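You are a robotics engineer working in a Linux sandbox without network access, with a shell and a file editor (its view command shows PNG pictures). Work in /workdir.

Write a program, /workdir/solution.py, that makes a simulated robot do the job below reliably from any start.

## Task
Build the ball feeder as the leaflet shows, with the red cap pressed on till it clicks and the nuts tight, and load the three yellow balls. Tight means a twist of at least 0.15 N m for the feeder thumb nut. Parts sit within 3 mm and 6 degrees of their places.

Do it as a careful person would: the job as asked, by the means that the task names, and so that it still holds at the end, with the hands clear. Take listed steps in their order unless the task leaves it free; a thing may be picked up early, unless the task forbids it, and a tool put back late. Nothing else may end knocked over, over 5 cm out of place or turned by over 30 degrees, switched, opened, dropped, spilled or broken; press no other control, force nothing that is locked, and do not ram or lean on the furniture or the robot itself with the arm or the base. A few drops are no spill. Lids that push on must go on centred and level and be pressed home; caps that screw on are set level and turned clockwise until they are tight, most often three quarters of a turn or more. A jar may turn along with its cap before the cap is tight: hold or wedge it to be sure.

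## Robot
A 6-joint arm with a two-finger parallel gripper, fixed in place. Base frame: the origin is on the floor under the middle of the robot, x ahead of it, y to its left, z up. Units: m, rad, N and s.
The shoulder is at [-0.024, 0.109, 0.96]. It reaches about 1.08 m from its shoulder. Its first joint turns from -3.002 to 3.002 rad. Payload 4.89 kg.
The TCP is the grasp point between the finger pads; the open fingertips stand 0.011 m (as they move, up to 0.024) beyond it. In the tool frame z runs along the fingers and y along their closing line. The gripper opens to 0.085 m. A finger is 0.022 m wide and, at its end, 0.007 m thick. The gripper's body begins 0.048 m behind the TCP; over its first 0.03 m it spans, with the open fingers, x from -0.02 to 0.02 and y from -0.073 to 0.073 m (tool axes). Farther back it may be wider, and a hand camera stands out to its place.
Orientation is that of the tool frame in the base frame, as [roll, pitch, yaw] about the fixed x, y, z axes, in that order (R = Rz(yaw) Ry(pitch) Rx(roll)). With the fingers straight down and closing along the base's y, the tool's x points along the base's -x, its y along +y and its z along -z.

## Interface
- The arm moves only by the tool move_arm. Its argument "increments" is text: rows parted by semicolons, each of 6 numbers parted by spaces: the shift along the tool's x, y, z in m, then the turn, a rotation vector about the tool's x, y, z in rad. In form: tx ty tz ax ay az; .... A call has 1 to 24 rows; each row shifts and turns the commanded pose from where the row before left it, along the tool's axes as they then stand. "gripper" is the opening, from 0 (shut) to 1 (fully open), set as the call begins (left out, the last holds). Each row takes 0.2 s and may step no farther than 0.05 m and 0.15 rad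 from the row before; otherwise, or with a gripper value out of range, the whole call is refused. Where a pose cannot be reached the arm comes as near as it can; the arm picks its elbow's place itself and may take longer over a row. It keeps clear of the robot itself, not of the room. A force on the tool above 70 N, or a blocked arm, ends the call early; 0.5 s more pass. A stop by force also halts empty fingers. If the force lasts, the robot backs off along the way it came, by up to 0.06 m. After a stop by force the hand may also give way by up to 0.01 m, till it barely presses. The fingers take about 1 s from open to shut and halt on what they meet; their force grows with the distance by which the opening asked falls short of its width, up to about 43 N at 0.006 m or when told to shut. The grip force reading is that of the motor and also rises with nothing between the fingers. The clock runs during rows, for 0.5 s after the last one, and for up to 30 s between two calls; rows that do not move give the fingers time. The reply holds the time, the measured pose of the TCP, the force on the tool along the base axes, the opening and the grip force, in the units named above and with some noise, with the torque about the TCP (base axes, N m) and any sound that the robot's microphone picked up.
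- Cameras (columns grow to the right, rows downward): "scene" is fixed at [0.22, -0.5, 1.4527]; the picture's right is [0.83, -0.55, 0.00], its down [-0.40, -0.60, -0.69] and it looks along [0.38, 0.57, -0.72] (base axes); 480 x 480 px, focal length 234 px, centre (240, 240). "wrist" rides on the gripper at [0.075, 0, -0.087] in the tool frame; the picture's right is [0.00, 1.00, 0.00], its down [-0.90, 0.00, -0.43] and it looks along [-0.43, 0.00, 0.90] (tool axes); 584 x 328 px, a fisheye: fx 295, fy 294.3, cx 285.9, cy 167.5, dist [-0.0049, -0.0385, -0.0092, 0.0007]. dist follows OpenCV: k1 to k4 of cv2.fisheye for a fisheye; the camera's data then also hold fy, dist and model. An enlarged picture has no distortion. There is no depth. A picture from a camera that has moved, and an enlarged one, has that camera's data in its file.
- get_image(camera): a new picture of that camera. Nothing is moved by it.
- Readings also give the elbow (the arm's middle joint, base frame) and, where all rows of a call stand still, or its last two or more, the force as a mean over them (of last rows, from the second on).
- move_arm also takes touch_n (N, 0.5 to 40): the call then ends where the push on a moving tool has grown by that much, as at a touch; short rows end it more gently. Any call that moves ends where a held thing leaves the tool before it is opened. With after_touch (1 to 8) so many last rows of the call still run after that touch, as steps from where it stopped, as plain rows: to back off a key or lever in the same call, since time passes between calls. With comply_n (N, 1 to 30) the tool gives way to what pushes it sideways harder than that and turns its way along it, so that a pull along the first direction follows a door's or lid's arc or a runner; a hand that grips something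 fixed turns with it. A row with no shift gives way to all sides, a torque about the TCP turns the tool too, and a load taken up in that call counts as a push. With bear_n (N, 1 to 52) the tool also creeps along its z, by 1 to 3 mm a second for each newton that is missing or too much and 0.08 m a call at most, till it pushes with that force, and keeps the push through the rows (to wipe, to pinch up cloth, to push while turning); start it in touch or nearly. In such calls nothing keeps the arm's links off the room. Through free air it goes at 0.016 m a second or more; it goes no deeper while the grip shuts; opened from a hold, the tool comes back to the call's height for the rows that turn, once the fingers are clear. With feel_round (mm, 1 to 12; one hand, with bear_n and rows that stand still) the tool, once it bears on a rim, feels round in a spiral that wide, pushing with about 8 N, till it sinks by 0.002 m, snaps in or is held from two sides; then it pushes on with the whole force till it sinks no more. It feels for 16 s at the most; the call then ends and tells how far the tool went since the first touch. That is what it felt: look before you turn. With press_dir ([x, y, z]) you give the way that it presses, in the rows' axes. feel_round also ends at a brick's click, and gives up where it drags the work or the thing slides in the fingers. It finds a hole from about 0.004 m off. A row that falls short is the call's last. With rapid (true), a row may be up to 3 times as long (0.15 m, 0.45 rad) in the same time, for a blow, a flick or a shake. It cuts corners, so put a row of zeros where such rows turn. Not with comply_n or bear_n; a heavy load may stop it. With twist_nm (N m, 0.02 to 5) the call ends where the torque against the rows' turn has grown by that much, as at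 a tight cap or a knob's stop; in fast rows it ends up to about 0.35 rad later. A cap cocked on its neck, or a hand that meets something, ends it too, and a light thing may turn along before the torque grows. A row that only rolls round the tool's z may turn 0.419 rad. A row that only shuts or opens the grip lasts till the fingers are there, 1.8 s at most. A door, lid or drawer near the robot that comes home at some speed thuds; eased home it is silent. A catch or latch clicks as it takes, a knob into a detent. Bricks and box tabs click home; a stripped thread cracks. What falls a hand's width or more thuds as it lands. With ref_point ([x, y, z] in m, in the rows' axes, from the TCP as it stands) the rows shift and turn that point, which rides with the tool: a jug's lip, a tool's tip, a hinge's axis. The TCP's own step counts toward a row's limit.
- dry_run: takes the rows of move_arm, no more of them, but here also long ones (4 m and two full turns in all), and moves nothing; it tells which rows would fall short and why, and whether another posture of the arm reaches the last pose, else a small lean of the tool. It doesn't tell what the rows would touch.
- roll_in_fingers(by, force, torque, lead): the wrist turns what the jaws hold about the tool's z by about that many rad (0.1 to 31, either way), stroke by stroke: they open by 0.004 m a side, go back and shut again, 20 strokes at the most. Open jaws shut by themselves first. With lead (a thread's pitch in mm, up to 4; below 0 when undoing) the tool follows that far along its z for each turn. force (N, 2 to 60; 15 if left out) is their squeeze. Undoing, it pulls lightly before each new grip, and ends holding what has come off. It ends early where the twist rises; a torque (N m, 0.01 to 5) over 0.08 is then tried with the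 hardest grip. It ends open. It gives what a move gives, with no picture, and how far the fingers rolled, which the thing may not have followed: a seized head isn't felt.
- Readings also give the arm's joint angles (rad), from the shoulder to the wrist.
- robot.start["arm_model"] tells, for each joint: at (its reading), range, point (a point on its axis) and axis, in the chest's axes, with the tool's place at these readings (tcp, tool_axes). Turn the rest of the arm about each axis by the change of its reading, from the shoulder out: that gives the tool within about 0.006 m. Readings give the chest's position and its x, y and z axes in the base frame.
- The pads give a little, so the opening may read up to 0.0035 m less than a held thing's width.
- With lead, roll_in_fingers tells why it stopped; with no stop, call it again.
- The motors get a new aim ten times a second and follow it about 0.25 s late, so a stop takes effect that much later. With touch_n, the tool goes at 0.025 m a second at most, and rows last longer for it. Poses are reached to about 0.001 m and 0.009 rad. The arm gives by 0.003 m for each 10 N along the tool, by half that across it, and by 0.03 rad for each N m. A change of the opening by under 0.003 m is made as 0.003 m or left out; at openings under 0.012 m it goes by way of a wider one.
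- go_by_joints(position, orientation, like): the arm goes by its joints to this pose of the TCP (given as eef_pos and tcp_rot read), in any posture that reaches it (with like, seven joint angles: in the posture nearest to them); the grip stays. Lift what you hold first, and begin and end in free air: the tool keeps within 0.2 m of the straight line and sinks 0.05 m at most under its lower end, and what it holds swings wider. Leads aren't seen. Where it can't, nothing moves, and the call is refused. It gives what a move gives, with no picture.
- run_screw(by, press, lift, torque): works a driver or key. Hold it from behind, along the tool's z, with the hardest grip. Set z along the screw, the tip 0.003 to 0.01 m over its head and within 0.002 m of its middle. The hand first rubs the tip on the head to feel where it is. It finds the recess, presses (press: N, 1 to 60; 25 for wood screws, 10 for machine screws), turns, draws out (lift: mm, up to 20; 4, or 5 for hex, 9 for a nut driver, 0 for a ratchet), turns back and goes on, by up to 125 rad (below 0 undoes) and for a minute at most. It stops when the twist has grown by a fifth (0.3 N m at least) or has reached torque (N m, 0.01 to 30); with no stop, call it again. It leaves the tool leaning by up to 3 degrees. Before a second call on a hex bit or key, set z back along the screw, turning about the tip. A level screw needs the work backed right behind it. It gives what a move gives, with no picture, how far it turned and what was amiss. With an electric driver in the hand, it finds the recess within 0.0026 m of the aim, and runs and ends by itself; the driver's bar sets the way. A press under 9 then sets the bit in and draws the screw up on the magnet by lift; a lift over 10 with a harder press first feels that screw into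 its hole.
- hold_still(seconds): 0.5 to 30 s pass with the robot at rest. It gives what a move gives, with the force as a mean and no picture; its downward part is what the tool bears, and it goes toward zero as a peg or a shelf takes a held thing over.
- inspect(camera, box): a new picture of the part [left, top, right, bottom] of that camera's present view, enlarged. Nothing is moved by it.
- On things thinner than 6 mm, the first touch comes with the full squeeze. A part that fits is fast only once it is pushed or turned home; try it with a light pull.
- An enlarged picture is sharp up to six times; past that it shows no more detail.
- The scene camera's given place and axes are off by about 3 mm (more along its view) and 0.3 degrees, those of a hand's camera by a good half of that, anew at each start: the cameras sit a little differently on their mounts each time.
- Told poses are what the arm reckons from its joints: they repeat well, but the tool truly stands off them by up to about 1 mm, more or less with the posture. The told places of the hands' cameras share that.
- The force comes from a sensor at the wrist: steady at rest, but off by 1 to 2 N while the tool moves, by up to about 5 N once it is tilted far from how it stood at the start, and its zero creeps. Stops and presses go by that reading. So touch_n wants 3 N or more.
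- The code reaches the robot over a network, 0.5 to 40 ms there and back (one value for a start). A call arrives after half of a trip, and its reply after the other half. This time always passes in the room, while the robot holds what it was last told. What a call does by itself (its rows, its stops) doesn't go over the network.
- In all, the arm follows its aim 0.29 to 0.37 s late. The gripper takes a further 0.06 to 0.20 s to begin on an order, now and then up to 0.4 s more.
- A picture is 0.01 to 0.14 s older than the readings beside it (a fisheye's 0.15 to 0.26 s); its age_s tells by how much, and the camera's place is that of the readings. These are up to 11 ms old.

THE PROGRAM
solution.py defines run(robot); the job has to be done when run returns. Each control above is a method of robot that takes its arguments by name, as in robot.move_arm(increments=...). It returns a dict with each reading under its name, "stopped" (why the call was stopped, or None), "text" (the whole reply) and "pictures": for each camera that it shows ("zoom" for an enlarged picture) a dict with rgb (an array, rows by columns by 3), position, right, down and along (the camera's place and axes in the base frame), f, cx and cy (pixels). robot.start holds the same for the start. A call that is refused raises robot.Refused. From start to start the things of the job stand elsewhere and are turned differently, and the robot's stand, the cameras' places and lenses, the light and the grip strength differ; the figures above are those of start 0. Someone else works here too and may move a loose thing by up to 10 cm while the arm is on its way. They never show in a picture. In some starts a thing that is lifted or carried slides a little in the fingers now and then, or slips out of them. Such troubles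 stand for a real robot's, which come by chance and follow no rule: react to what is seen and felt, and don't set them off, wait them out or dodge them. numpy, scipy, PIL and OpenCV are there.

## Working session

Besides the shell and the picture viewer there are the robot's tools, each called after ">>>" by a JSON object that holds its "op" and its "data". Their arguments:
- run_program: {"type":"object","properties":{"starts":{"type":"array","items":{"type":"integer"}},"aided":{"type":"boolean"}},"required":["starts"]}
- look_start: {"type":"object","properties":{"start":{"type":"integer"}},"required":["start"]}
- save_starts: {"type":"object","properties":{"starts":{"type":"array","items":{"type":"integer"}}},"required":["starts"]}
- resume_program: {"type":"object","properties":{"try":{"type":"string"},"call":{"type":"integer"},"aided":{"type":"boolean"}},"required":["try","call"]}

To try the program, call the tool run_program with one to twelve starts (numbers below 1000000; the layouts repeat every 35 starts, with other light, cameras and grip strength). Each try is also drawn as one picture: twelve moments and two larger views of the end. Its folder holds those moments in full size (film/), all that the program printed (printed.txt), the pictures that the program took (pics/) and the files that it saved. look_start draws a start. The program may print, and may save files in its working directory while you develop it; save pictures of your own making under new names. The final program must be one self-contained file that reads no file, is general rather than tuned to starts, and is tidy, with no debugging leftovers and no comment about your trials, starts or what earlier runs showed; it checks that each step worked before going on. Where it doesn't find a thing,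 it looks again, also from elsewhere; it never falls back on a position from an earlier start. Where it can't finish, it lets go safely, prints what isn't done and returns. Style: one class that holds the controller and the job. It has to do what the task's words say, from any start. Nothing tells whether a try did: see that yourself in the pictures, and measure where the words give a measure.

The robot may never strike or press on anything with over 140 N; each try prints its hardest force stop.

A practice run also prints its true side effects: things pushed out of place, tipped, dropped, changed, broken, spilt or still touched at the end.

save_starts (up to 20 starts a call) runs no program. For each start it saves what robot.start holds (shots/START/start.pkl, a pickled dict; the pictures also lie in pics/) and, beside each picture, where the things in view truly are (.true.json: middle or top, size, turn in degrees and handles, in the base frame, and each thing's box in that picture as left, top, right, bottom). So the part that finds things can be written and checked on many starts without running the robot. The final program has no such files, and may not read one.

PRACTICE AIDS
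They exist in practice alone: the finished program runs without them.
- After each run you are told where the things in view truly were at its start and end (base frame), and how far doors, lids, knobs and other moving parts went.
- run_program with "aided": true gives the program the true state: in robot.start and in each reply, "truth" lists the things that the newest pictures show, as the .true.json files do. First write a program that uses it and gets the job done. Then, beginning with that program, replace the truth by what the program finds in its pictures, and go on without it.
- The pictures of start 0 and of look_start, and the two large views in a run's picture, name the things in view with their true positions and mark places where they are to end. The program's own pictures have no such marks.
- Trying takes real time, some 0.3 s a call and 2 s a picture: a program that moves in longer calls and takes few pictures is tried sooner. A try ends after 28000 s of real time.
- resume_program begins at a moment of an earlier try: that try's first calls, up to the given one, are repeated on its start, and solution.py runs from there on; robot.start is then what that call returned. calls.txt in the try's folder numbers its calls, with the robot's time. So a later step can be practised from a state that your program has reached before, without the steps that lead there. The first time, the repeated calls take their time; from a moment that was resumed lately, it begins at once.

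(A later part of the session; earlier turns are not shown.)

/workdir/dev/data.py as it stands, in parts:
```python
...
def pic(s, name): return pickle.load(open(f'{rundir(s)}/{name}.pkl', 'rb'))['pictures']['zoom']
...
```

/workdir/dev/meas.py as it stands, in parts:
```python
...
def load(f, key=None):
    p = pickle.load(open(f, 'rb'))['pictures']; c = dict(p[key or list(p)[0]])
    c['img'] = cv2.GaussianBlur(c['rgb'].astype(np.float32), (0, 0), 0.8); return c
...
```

```bash
cd /workdir && ls -la && ls dev runs && cat dev/base.py && cat dev/meas.py
```

```text
total 40
drwxr-xr-x  7 agent agent 4096 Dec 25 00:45 .
drwxr-xr-x 22 root  root  4096 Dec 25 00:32 ..
drwxr-xr-x  2 agent agent 4096 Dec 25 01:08 dev
drwxr-xr-x  2 agent agent 4096 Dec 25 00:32 pics
drwxr-xr-x 29 agent agent 4096 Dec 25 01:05 runs
drwxr-xr-x 22 agent agent 4096 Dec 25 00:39 shots
-rw-r--r--  1 agent agent 2178 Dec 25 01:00 solution.py
drwxr-xr-x  3 agent agent 4096 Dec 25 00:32 start0
dev:
base.py
cal0.pkl
data.py
meas.py
mh.py
mont.py

runs:
002_start1
003_start0
004_start0
005_start0
006_start0
007_start0
008_start0
009_start1
009_start14
009_start7
009_start9
010_start0
010_start10
010_start2
010_start3
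010_start4
010_start5
010_start6
010_start8
011_start11
011_start12
011_start13
011_start15
011_start16
011_start17
011_start18
011_start19
import numpy as np, pickle, math
from scipy.spatial.transform import Rotation as Rot
DOWN = np.diag([-1.0, 1.0, -1.0])
def rz(a): return Rot.from_euler('z', a).as_matrix()
def ry(a): return Rot.from_euler('y', a).as_matrix()
def rx(a): return Rot.from_euler('x', a).as_matrix()
class Arm:
    def __init__(s, robot):
        s.r = robot; s.last = robot.start; s.n = 0
        s.sync()
    def sync(s):
        s.p = np.array(s.last['eef_pos'], float); s.R = Rot.from_euler('xyz', s.last['tcp_rot']).as_matrix()
    def rows(s, p, R, step=0.04, turn=0.14):
        rv = Rot.from_matrix(s.R.T @ R).as_rotvec()
        n = max(1, math.ceil(np.linalg.norm(p - s.p) / step), math.ceil(np.linalg.norm(rv) / turn))
        out = []; Rk = s.R
        for k in range(n):
            out.append(np.r_[Rk.T @ (p - s.p) / n, rv / n]); Rk = Rk @ Rot.from_rotvec(rv / n).as_matrix()
        return out
    def go(s, p, R=None, step=0.04, **kw):
        p = np.array(p, float); R = s.R if R is None else R
        rows = s.rows(p, R, step)
        for i in range(0, len(rows), 24):
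            s.last = s.r.move_arm(increments='; '.join(' '.join('%.6f' % v for v in r) for r in rows[i:i + 24]), **kw)
            if s.last['stopped']:
                print('STOP', s.last['stopped']); s.sync(); return s.last
        s.p, s.R = p, R
        return s.last
    def save(s, name, rep):
        pickle.dump(rep, open(name + '.pkl', 'wb'))
    def pic(s, name, cam='wrist'):
        rep = s.r.get_image(camera=cam); s.save(name, rep); return rep
    def zoom(s, name, box, cam='wrist'):
        rep = s.r.inspect(camera=cam, box=list(box)); s.save(name, rep); return rep
def project(c, P):
    P = np.asarray(P, float) - c['position']
    x, y, z = P @ c['right'], P @ c['down'], P @ c['along']
    if c.get('model') == 'fisheye':
        r = np.hypot(x, y); t = np.arctan2(r, z); k = c['dist']
        td = t * (1 + k[0] * t**2 + k[1] * t**4 + k[2] * t**6 + k[3] * t**8)
        s = td / np.maximum(r, 1e-12)
        return np.stack([c['f'] * x * s + c['cx'], c['fy'] * y * s + c['cy']], -1)
    return np.stack([c['f'] * x / z + c['cx'], c['f'] * y / z + c['cy']], -1)
def ray(c, uv):
    uv = np.asarray(uv, float)
    x = (uv[..., 0] - c['cx']) / c['f']; y = (uv[..., 1] - c['cy']) / c.get('fy', c['f'])
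    if c.get('model') == 'fisheye':
        td = np.hypot(x, y); t = td.copy(); k = c['dist']
        for _ in range(20):
            t = td / (1 + k[0] * t**2 + k[1] * t**4 + k[2] * t**6 + k[3] * t**8)
        s = np.sin(t) / np.maximum(td, 1e-12); x, y, z = x * s, y * s, np.cos(t)
    else:
        z = np.ones_like(x)
    d = x[..., None] * c['right'] + y[..., None] * c['down'] + z[..., None] * c['along']
    return d / np.linalg.norm(d, axis=-1, keepdims=True)
def hit(c, uv, z):
    d = ray(c, uv)
    return c['position'] + d * ((z - c['position'][2]) / d[..., 2])[..., None]
CAM = np.array([0.075, 0, -0.087])
def look(a, name, P, dist, elev, az, half, pic=False):
    """camera aimed at P from dist, tilted elev from vertical, heading az"""
    P = np.array(P, float)
    R = rz(az) @ ry(0.446 - elev - 0.1) @ DOWN
    d = rz(az) @ np.array([math.sin(elev), 0, -math.cos(elev)])
    a.go(P - d * dist - R @ CAM, R)
    c = a.r.start['pictures']['wrist']; c = dict(c)
    Rm = Rot.from_euler('xyz', a.last['tcp_rot']).as_matrix()
    c.update(position=np.array(a.last['eef_pos']) + Rm @ CAM, right=Rm @ [0, 1, 0], down=Rm @ [-0.902, 0, -0.4317], along=Rm @ [-0.4317, 0, 0.902])
    u, v = project(c, P); h = 295 * half / dist
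    a.r.hold_still(seconds=0.5)
    if pic: a.pic(name + '_w')
    return a.zoom(name, [int(u - h), max(0, int(v - h)), int(u + h), int(v + h)])
import numpy as np, cv2, pickle, math
from scipy.spatial.transform import Rotation as Rot
exec(open('/workdir/dev/base.py').read())
def load(f, key=None):
    p = pickle.load(open(f, 'rb'))['pictures']; c = dict(p[key or list(p)[0]])
    c['img'] = cv2.GaussianBlur(c['rgb'].astype(np.float32), (0, 0), 0.8); return c
def corr(c, d):
    c = dict(c); A = np.stack([c['right'], c['down'], c['along']], 1)
    U, _, V = np.linalg.svd(A); A = U @ V
    c['position'] = c['position'] + A @ d[:3]; A = A @ Rot.from_rotvec(d[3:6]).as_matrix()
    c['right'], c['down'], c['along'] = A.T; return c
def circle(x, y, z, r, n=48, a0=0, a1=2 * np.pi):
    a = a0 + (np.arange(n) + .5) / n * (a1 - a0)
    return np.c_[x + r * np.cos(a), y + r * np.sin(a), z + 0 * a, -np.sin(a), np.cos(a), 0 * a]
def seg(p, q, n=12):
    p, q = np.array(p, float), np.array(q, float); t = ((np.arange(n) + 1) / (n + 1))[:, None]
    return np.c_[p + t * (q - p), np.tile((q - p) / np.linalg.norm(q - p), (n, 1))]
def poly(pts, z, n=12):
    return np.vstack([seg([*pts[i], z], [*pts[(i + 1) % len(pts)], z], n) for i in range(len(pts))])
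def place(M, x, y, z, yaw):
    R = rz(yaw); return np.c_[M[:, :3] @ R.T + [x, y, z], M[:, 3:] @ R.T]
def sides(c, x, y, z0, z1, r, n=10):
    d = c['position'][:2] - [x, y]; L = np.linalg.norm(d); a = math.atan2(d[1], d[0]); b = math.acos(min(1, r / L))
    return np.vstack([seg([x + r * math.cos(a + s * b), y + r * math.sin(a + s * b), z0], [x + r * math.cos(a + s * b), y + r * math.sin(a + s * b), z1], n) for s in (1, -1)])
def edges(c, M, reach):
    uv = project(c, M[:, :3]); t = project(c, M[:, :3] + 1e-4 * M[:, 3:]) - uv
    t /= np.linalg.norm(t, axis=1, keepdims=True); n = np.c_[-t[:, 1], t[:, 0]]
    s = np.arange(-reach - 1, reach + 1.01, 0.5)
    pr = 0
    for k in (-2, -1, 0, 1, 2):
        q = (uv + k * t)[:, None] + s[None, :, None] * n[:, None] - 0.5
        pr = pr + cv2.remap(c['img'], q[..., 0].astype(np.float32), q[..., 1].astype(np.float32), cv2.INTER_LINEAR, borderMode=cv2.BORDER_REPLICATE) / 5
    g = np.linalg.norm(pr[:, 2:] - pr[:, :-2], axis=2); s = s[1:-1]
    pk = (g[:, 1:-1] >= g[:, :-2]) & (g[:, 1:-1] >= g[:, 2:])
    i = np.argmax(g[:, 1:-1] * pk * np.exp(-.5 * (s[1:-1] / reach) ** 2), 1) + 1; j = np.arange(len(uv))
    a, b, d = g[j, i - 1], g[j, i], g[j, i + 1]
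    off = s[i] + 0.5 * np.clip(.5 * (a - d) / np.minimum(a - 2 * b + d, -1e-6), -1, 1)
    h, w = c['img'].shape[:2]
    ok = (uv > 3).all(1) & (uv[:, 0] < w - 3) & (uv[:, 1] < h - 3) & pk[j, i - 1]
    return uv + off[:, None] * n, n, ok * np.clip(b / 6, 0, 1) * (b > 1.5)
def fit(cams, model, p, free, reaches=(12, 8, 5, 3, 2, 2), draw=None):
    p = dict(p)
    def cam(c, p): return corr(c, np.array([p.get('c%d' % i, 0) for i in range(6)]))
    for reach in reaches:
        E = [edges(cam(c, p), model(p, cam(c, p)), reach) for c in cams]
        def res(p): return np.concatenate([((project(cam(c, p), model(p, cam(c, p))[:, :3]) - e[0]) * e[1]).sum(1) for c, e in zip(cams, E)])
        w0 = np.concatenate([e[2] for e in E])
        for it in range(3):
            r = res(p); J = np.stack([(res({**p, k: p.get(k, 0) + 1e-5}) - r) / 1e-5 for k in free], 1)
            w = w0 / (1 + (r / (reach / 4)) ** 2)
            H = J.T @ (J * w[:, None]) + 1e3 * np.eye(len(free)); d = -np.linalg.solve(H, J.T @ (w * r))
            for k, v in zip(free, d): p[k] = p.get(k, 0) + v
    r = res(p); sd = np.sqrt(np.diag(np.linalg.inv(H))) * .5
    print('  '.join('%s=%.2f(%.2f)' % (k, 1000 * p[k], 1000 * s) for k, s in zip(free, sd)), '| med %.2f px inl %.2f' % (np.median(abs(r[w0 > 0])), np.mean((abs(r) < 1) & (w0 > 0))))
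    if draw:
        out = []
        for c in cams:
            im = c['rgb'].copy()
            for u, v in project(cam(c, p), model(p, cam(c, p))[:, :3]): cv2.circle(im, (int((u - .5) * 16), int((v - .5) * 16)), 14, (0, 255, 0), -1, cv2.LINE_AA, 4)
            out.append(im)
        while len(out) > 3 and len(out) % 3: out.append(out[0] * 0)
        cv2.imwrite(draw, np.vstack([np.hstack(out[i:i + 3]) for i in range(0, len(out), 3)])[..., ::-1])
    return p
def tri(cs, uvs):
    A = 0; b = 0
    for c, uv in zip(cs, uvs):
        d = ray(c, uv); M = np.eye(3) - np.outer(d, d); A = A + M; b = b + M @ c['position']
    return np.linalg.solve(A, b)
```

```bash
cd /workdir && cat solution.py && cat dev/data.py dev/mont.py dev/mh.py && cat /tmp/t.py; ls start0/pics shots/0 shots/0/pics
```

```text
exec(open('/workdir/dev/base.py').read())
def run(robot):
    a = Arm(robot)
    B = np.array([t for t in robot.start['truth'] if t['name'] == 'feeder base'][0]['centre']); B[2] = 0.75
    yaw0 = [0.0]
    def goto(p, yaw, lean):
        n = math.ceil(abs(yaw - yaw0[0]) / 2.0) or 1; p0 = a.p.copy()
        for k in range(1, n + 1):
            a.go(p0 + (p - p0) * k / n, Rot.from_rotvec(lean * k / n).as_matrix() @ rz(yaw0[0] + (yaw - yaw0[0]) * k / n) @ DOWN, step=0.05)
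        yaw0[0] = yaw
        a.last = robot.move_arm(increments='0 0 0 0 0 0; 0 0 0 0 0 0')
    def view(name, P, half, h, yaw, lean=None):
        lean = np.zeros(3) if lean is None else np.array(lean, float)
        R = Rot.from_rotvec(lean).as_matrix() @ rz(yaw) @ DOWN
        d = R @ [-math.sin(.235), 0, math.cos(.235)]
        p = P - d * h - R @ CAM
        rmax = math.sqrt(.80**2 - (p[2] + .242 - .96)**2) + .1; v = p[:2] - [.06, 0]; r = np.linalg.norm(v)
        if r > rmax:
            p[:2] -= v / r * (r - rmax)
            d2 = P - (p + R @ CAM); d2 /= np.linalg.norm(d2)
            lean = lean + np.cross(d, d2); lean[2] = 0
        goto(p, yaw, lean)
        c = dict(robot.start['pictures']['wrist']); Rm = Rot.from_euler('xyz', a.last['tcp_rot']).as_matrix()
        c.update(position=np.array(a.last['eef_pos']) + Rm @ CAM, right=Rm @ [0, 1, 0], down=Rm @ [-0.902, 0, -0.4317], along=Rm @ [-0.4317, 0, 0.902])
        u, v = project(c, P); w = 295 * math.atan(half / np.linalg.norm(P - c['position']))
        rep = robot.inspect(camera='wrist', box=[u - w, max(0, v - w), u + w, min(328, v + w)]); rep['arm'] = {k: a.last[k] for k in ('eef_pos', 'tcp_rot')}
        a.save(name, rep)
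    a.go([a.p[0], a.p[1], 1.1], DOWN)
    view('wide', np.array([.66, .15, .74]), .25, .55, 0)
    view('s0', B + [0, -.3, 0], .2, .52, 0)
    view('s1', B + [0, .3, 0], .2, .52, 0)
    az = math.atan2(B[1], B[0] - .06); t = np.array([math.cos(az), math.sin(az), 0])
    Q = B + [0, 0, .03]
    view('c0', Q, .115, .33, az - 2.1)
    view('c1', Q, .115, .33, az)
    view('c2', Q, .115, .33, az + 2.1)
    view('c3', Q, .115, .33, az + .8, .5 * t)
    view('c4', Q, .115, .33, az - .8, -.5 * t)
import glob, json, pickle, numpy as np
def rundir(s): return [d for p in ('009','010','011') for d in glob.glob(f'/workdir/runs/{p}_start{s}')][0]
def pic(s, name): return pickle.load(open(f'{rundir(s)}/{name}.pkl', 'rb'))['pictures']['zoom']
def truth(s):
    T = {}
    L = [t for c in ('scene', 'wrist') for t in json.load(open(f'/workdir/shots/{s}/pics/000_{c}.true.json'))['things']]
    for f in glob.glob(rundir(s) + '/*.pkl'): L += pickle.load(open(f, 'rb')).get('truth', [])
    for t in L:
        if not any(n == t['name'] and np.linalg.norm(np.array(c) - t['centre']) < .01 for n, c in T): T[(t['name'], tuple(t['centre']))] = t
    return list(T.values())
import sys
from PIL import Image
# mont.py out cols size rot files...
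out, cols, size, rot = sys.argv[1], int(sys.argv[2]), int(sys.argv[3]), int(sys.argv[4])
ims=[Image.open(f).convert('RGB').rotate(rot) for f in sys.argv[5:]]
ims=[im.resize((size,int(size*im.height/im.width)),Image.LANCZOS) for im in ims]
h=max(i.height for i in ims)
W=Image.new('RGB',(size*cols,h*((len(ims)+cols-1)//cols)))
for i,im in enumerate(ims): W.paste(im,((i%cols)*size,(i//cols)*h))
W.save(out)
exec(open('/workdir/dev/meas.py').read())
np.set_printoptions(precision=2,suppress=True)
R6='/workdir/runs/006_start0/';R7='/workdir/runs/007_start0/'
cal={k:v for k,v in pickle.load(open('/tmp/cal0.pkl','rb')).items() if k[0]=='c'}
D=np.array([cal['c%d'%i] for i in range(6)])
def pl(M,p): return place(np.vstack(M),p['x'],p['y'],p['z'],p.get('yaw',0))
ims=[]
def go(R,names,model,p,free,reaches=(12,8,5,3,2,2)):
    cams=[load(R+n+'.pkl') for n in names]; print(names[0],end=': ')
    p=fit(cams,model,{**cal,**p},[k for k in('x','y','z','yaw') if k in p],reaches[:3])
    p=fit(cams,model,p,[k for k in('x','y','z','yaw') if k in p]+free.split(),reaches[1:],'/tmp/_t.png'); ims.append(cv2.imread('/tmp/_t.png')); return p
def outline(p):
    M=[]; R,q,b=p['R'],p['q'],p['b']; t=math.acos((b-q)/R)
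    for a in np.radians([60,180,300]):
        C=R*np.array([math.cos(a),math.sin(a)]); M+=[circle(*C,0,q,10,a-t,a+t),circle(0,0,0,b,14,a+t,a+2*np.pi/3-t),circle(*C,0,p['hr'],16)]
        for s in(1,-1):
            n=np.array([math.cos(a+s*t),math.sin(a+s*t)]); M.append(seg([*(C+q*n),0],[*(b*n),0],12))
    return M
def T(R,names,uvs,O=(0,0,0),yaw=0): return 1000*rz(-math.radians(yaw))@(tri([corr(load(R+n+'.pkl'),D) for n in names],[np.array(u,float) for u in uvs])-O)
import json,pickle,sys
for s in map(int,sys.argv[1:]):
    d=pickle.load(open(f'shots/{s}/start.pkl','rb'))
    print('==',s,d['eef_pos'],d['tcp_rot'],'chest',d['chest position'],'scene',d['pictures']['scene']['position'],d['pictures']['scene']['f'], 'sh', d['arm_model']['point'][0])
    seen=[]
    for c in('scene','wrist'):
        for t in json.load(open(f'shots/{s}/pics/000_{c}.true.json'))['things']:
            k=(t['name'],tuple(t['centre']))
            if k in [x[0] for x in seen]: continue
            seen.append((k,t))
    for k,t in sorted(seen,key=lambda x:x[0]):
        print('  %-16s'%t['name'],t['centre'],t['yaw'],t['tilt'],t['foot_top_z'],t['size'],{a:b for a,b in t.items() if a not in('name','centre','yaw','tilt','foot_top_z','box','size')} or '')
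shots/0:
pics
start.pkl

shots/0/pics:
000_scene.json
000_scene.png
000_scene.true.json
000_wrist.json
000_wrist.png
000_wrist.true.json

start0/pics:
000_scene.json
000_scene.png
000_wrist.json
000_wrist.png
```

View /workdir/start0/pics/000_scene.png

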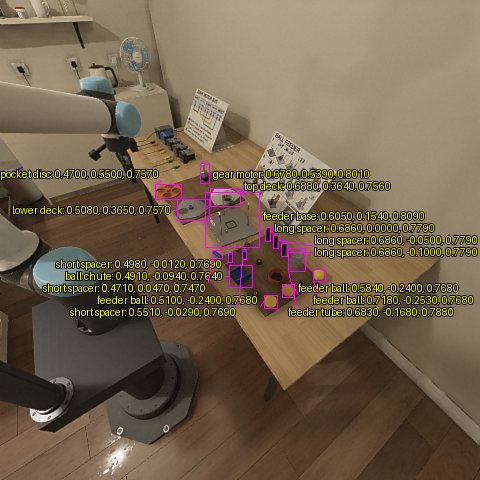

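```bash
cd /workdir && python /tmp/t.py 0 1 && python - <<'E'
import sys; sys.path.insert(0,'dev')
from data import *
import cv2
ims=[]
for s in (0,1):
    row=[cv2.resize(pic(s,n)['rgb'],(560,560)) for n in ('wide','s0','s1')]
    ims.append(np.hstack(row))
cv2.imwrite('/tmp/a.png',np.vstack(ims)[...,::-1])
E
```

```text
== 0 [0.3042, 0.3575, 0.9961] [3.141, 0.0, -3.14] chest [0.0, 0.0001, 0.96] scene [ 0.22   -0.5     1.4527] 233.6 sh [0.06, 0.0, 0.0]
  ball chute       [0.491, -0.094, 0.764] 94.0 0 [0.748, 0.78] [0.079, 0.062, 0.032] 
  feeder ball      [0.51, -0.24, 0.768] -90.0 0 [0.748, 0.788] [0.04, 0.04, 0.04] 
  feeder ball      [0.584, -0.24, 0.768] -90.0 0 [0.748, 0.788] [0.04, 0.04, 0.04] 
  feeder ball      [0.718, -0.253, 0.768] 44.0 0 [0.748, 0.788] [0.04, 0.04, 0.04] 
  feeder base      [0.605, 0.154, 0.809] -96.0 0 [0.74, 0.878] [0.19, 0.176, 0.138] 
  feeder tube      [0.683, -0.168, 0.788] -90.0 0 [0.748, 0.828] [0.049, 0.049, 0.08] 
  gear motor       [0.678, 0.539, 0.801] -78.0 0 [0.748, 0.855] [0.035, 0.035, 0.107] 
  long spacer      [0.686, -0.1, 0.779] -90.0 0 [0.748, 0.81] [0.015, 0.015, 0.062] 
  long spacer      [0.686, -0.05, 0.779] -90.0 0 [0.748, 0.81] [0.015, 0.015, 0.062] 
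  long spacer      [0.686, 0.0, 0.779] -90.0 0 [0.748, 0.81] [0.015, 0.015, 0.062] 
  lower deck       [0.508, 0.365, 0.757] -90.0 0 [0.748, 0.767] [0.152, 0.146, 0.019] 
  pocket disc      [0.47, 0.55, 0.757] 149.0 0 [0.748, 0.766] [0.13, 0.13, 0.018] 
  short spacer     [0.471, 0.047, 0.747] -164.0 90 [0.737, 0.757] [0.015, 0.015, 0.042] 
  short spacer     [0.498, -0.012, 0.769] 150.0 0 [0.748, 0.79] [0.015, 0.015, 0.042] 
  short spacer     [0.551, -0.029, 0.769] 43.0 0 [0.748, 0.79] [0.015, 0.015, 0.042] 
  top deck         [0.688, 0.364, 0.756] -90.0 0 [0.748, 0.765] [0.152, 0.146, 0.017] 
== 1 [0.5553, -0.0947, 1.0495] [3.142, 0.0, -3.142] chest [0.0001, 0.0, 0.96] scene [0.05   0.5    1.4528] 219.4 sh [0.06, 0.0, 0.0]
  ball chute       [0.536, -0.17, 0.764] 5.0 0 [0.748, 0.78] [0.079, 0.062, 0.032] 
  feeder ball      [0.56, -0.24, 0.768] -90.0 0 [0.748, 0.788] [0.04, 0.04, 0.04] 
  feeder ball      [0.634, -0.24, 0.768] -90.0 0 [0.748, 0.788] [0.04, 0.04, 0.04] 
  feeder ball      [0.708, -0.24, 0.768] -90.0 0 [0.748, 0.788] [0.04, 0.04, 0.04] 
  feeder base      [0.668, 0.15, 0.809] -90.0 0 [0.74, 0.878] [0.19, 0.176, 0.138] 
  feeder tube      [0.825, -0.162, 0.763] -99.0 90 [0.734, 0.793] [0.049, 0.049, 0.08] 
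  gear motor       [0.704, 0.473, 0.801] 144.0 0 [0.748, 0.855] [0.035, 0.035, 0.107] 
  long spacer      [0.736, -0.1, 0.779] -90.0 0 [0.748, 0.81] [0.015, 0.015, 0.062] 
  long spacer      [0.736, -0.05, 0.779] -90.0 0 [0.748, 0.81] [0.015, 0.015, 0.062] 
  long spacer      [0.736, 0.0, 0.779] -90.0 0 [0.748, 0.81] [0.015, 0.015, 0.062] 
  lower deck       [0.536, 0.335, 0.757] -179.0 0 [0.748, 0.767] [0.152, 0.146, 0.019] 
  pocket disc      [0.57, 0.536, 0.757] -70.0 0 [0.748, 0.766] [0.13, 0.13, 0.018] 
  short spacer     [0.529, -0.053, 0.769] 129.0 0 [0.748, 0.79] [0.015, 0.015, 0.042] 
  short spacer     [0.629, -0.067, 0.769] -90.0 0 [0.748, 0.79] [0.015, 0.015, 0.042] 
  short spacer     [0.801, -0.194, 0.747] 84.0 90 [0.737, 0.757] [0.015, 0.015, 0.042] 
  top deck         [0.748, 0.36, 0.756] -90.0 0 [0.748, 0.765] [0.152, 0.146, 0.017] 
```

View /tmp/a.png

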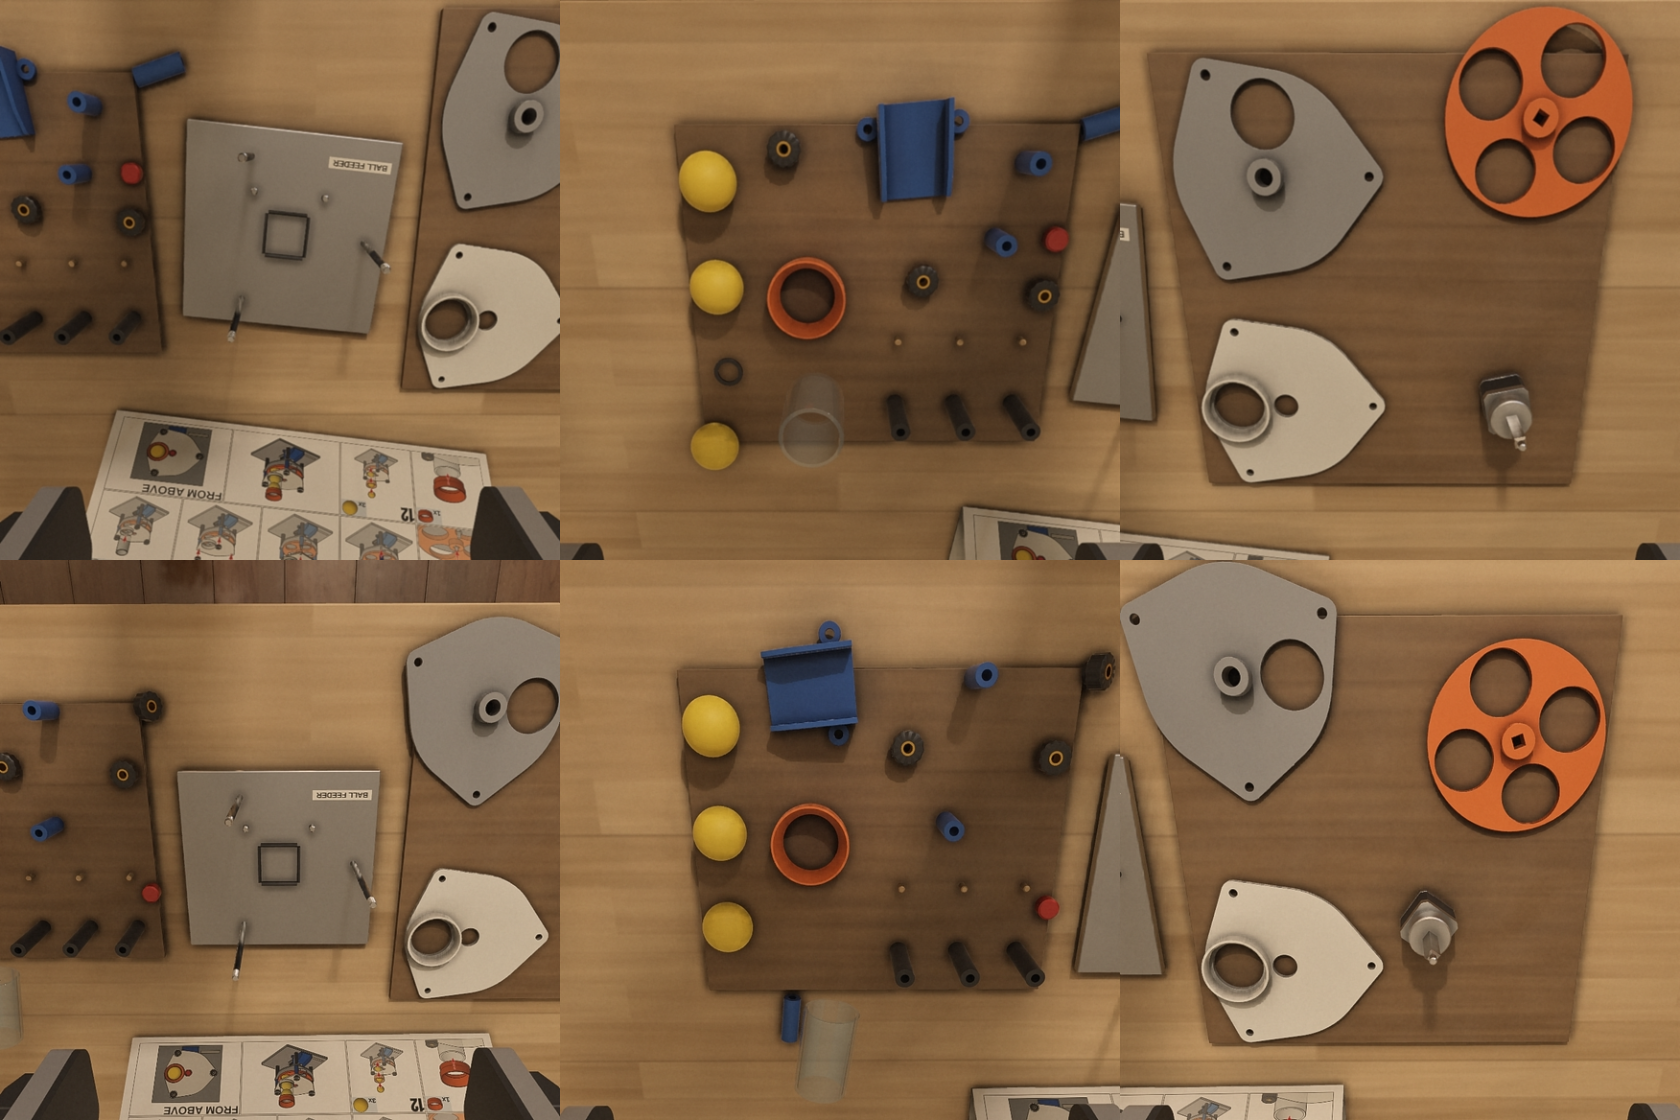

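```bash
cd /workdir && python - <<'E'
import sys; sys.path.insert(0,'dev')
from data import *
import cv2,glob
print(sorted(glob.glob('runs/006_start0/*.pkl')+glob.glob('runs/007_start0/*.pkl')))
c=pic(0,'s0'); print({k:v for k,v in c.items() if k!='rgb'})
d=pickle.load(open('shots/0/start.pkl','rb')); print(d['arm_model']); print({k:v for k,v in d['pictures']['wrist'].items() if k!='rgb'})
print(pickle.load(open('dev/cal0.pkl','rb')))
E
ls runs/005_start0/pics
```

```text
['runs/006_start0/base.pkl', 'runs/006_start0/base2.pkl', 'runs/006_start0/base_w.pkl', 'runs/006_start0/chute.pkl', 'runs/006_start0/chute2.pkl', 'runs/006_start0/chute3.pkl', 'runs/006_start0/disc.pkl', 'runs/006_start0/disc2.pkl', 'runs/006_start0/lower.pkl', 'runs/006_start0/lower2.pkl', 'runs/006_start0/motor.pkl', 'runs/006_start0/motor2.pkl', 'runs/006_start0/small.pkl', 'runs/006_start0/small_w.pkl', 'runs/006_start0/top.pkl', 'runs/006_start0/top2.pkl', 'runs/007_start0/cap.pkl', 'runs/007_start0/cap2.pkl', 'runs/007_start0/collar.pkl', 'runs/007_start0/collar2.pkl', 'runs/007_start0/g0.pkl', 'runs/007_start0/g1.pkl', 'runs/007_start0/g2.pkl', 'runs/007_start0/long.pkl', 'runs/007_start0/nut.pkl', 'runs/007_start0/nut2.pkl', 'runs/007_start0/tube.pkl', 'runs/007_start0/tube2.pkl']
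{'position': array([ 0.4844, -0.1462,  1.2567]), 'right': array([-0.0013,  1.    , -0.0013]), 'down': array([0.9018, 0.0017, 0.432 ]), 'along': array([ 4.320e-01, -6.000e-04, -9.018e-01]), 'f': 659.5, 'cx': 291.7, 'cy': 463.5, 'age_s': 0.197}
{'at': [0.65694, -0.12479, 0.0, 2.07083, 1.94639, 1.57097, 0.65572], 'range': [[-2.96706, 2.96706], [-1.65806, 1.95477], [0.0, 0.0], [0.03491, 2.86234], [-1.15192, 4.76475], [-2.96706, 2.96706], [-3.05433, 3.05433]], 'point': [[0.06, 0.0, 0.0], [-0.0243, 0.1093, 0.0], [-0.0243, 0.1093, 0.0], [0.0138, -0.0268, 0.4217], [0.3027, 0.196, 0.278], [0.2251, 0.2965, 0.278], [0.3043, 0.3576, 0.1781]], 'axis': [[0.0, 0.0, 1.0], [-0.6106, 0.7919, 0.0], [0.0, 0.0, 0.0], [-0.6106, 0.7919, 0.0], [0.6106, -0.7919, 0.0], [-0.7919, -0.6106, -0.0003], [0.0003, 0.0001, -1.0]], 'slides': [False, False, False, False, False, False, False], 'tcp': [0.3044, 0.3576, 0.036], 'tool_axes': [[-1.0, -0.0011, -0.0003], [-0.0011, 1.0, 0.0001], [0.0003, 0.0001, -1.0]]}
{'position': array([0.2302, 0.3576, 1.0836]), 'right': array([-0.0014,  1.    , -0.0011]), 'down': array([0.9021, 0.0017, 0.4317]), 'along': array([ 4.317e-01, -4.000e-04, -9.021e-01]), 'f': 295.0, 'cx': 285.9, 'cy': 167.5, 'fy': 294.3, 'dist': array([-0.0049, -0.0385, -0.0092,  0.0007]), 'model': 'fisheye', 'age_s': 0.196}
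{'x': np.float64(0.6062359484888092), 'y': np.float64(0.15321578845061404), 'z': np.float64(0.7421268524999276), 'yaw': np.float64(-1.6733104372120071), 'w': np.float64(0.0940453262720947), 'h': np.float64(0.08742831959568963), 'l0': np.float64(-0.08794284553845233), 'l1': np.float64(-0.031947977202244224), 'l2': np.float64(-0.07045815778786643), 'l3': np.float64(-0.0614154737551378), 'px': np.float64(0.03197947773371118), 'py': np.float64(-0.03593912579165853), 'pz': np.float64(0.020036726510026092), 'pr': np.float64(0.001882903008424043), 'R': np.float64(0.07400324054528856), 'tz': np.float64(0.1365702272917905), 'tr': np.float64(0.0019817579935183702), 'rr': np.float64(0.0028873942415992672), 'c0': np.float64(0.00021038379814539997), 'c1': np.float64(0.00015645992701654454), 'c3': np.float64(0.0007342521409293151), 'c4': np.float64(-0.002978991708736198), 'c5': np.float64(0.0032729505296838816), 'c2': np.float64(0.004624318415407395)}
000_scene.json
000_scene.png
000_wrist.json
000_wrist.png
003_wrist.json
003_wrist.png
004_zoom.json
004_zoom.png
005_zoom.json
005_zoom.png
006_zoom.json
006_zoom.png
007_zoom.json
007_zoom.png
008_zoom.json
008_zoom.png
009_zoom.json
009_zoom.png
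010_zoom.json
010_zoom.png
011_zoom.json
011_zoom.png
012_zoom.json
012_zoom.png
013_zoom.json
013_zoom.png
016_wrist.json
016_wrist.png
017_zoom.json
017_zoom.png
018_zoom.json
018_zoom.png
019_zoom.json
019_zoom.png
020_zoom.json
020_zoom.png
```

```bash
cd /workdir && python - <<'E'
import sys; sys.path.insert(0,'dev')
from data import *
import cv2,glob
L=['006_start0/'+n for n in 'base2 chute2 chute3 motor motor2 top2 lower2 disc2'.split()]+['007_start0/'+n for n in 'cap2 collar2 nut2 tube2'.split()]
ims=[cv2.resize(list(pickle.load(open(f'runs/{n}.pkl','rb'))['pictures'].values())[0]['rgb'],(400,400),interpolation=cv2.INTER_AREA) for n in L]
cv2.imwrite('/tmp/a.png',np.vstack([np.hstack(ims[i:i+4]) for i in (0,4,8)])[...,::-1])
E
```

```text
(no output)
```

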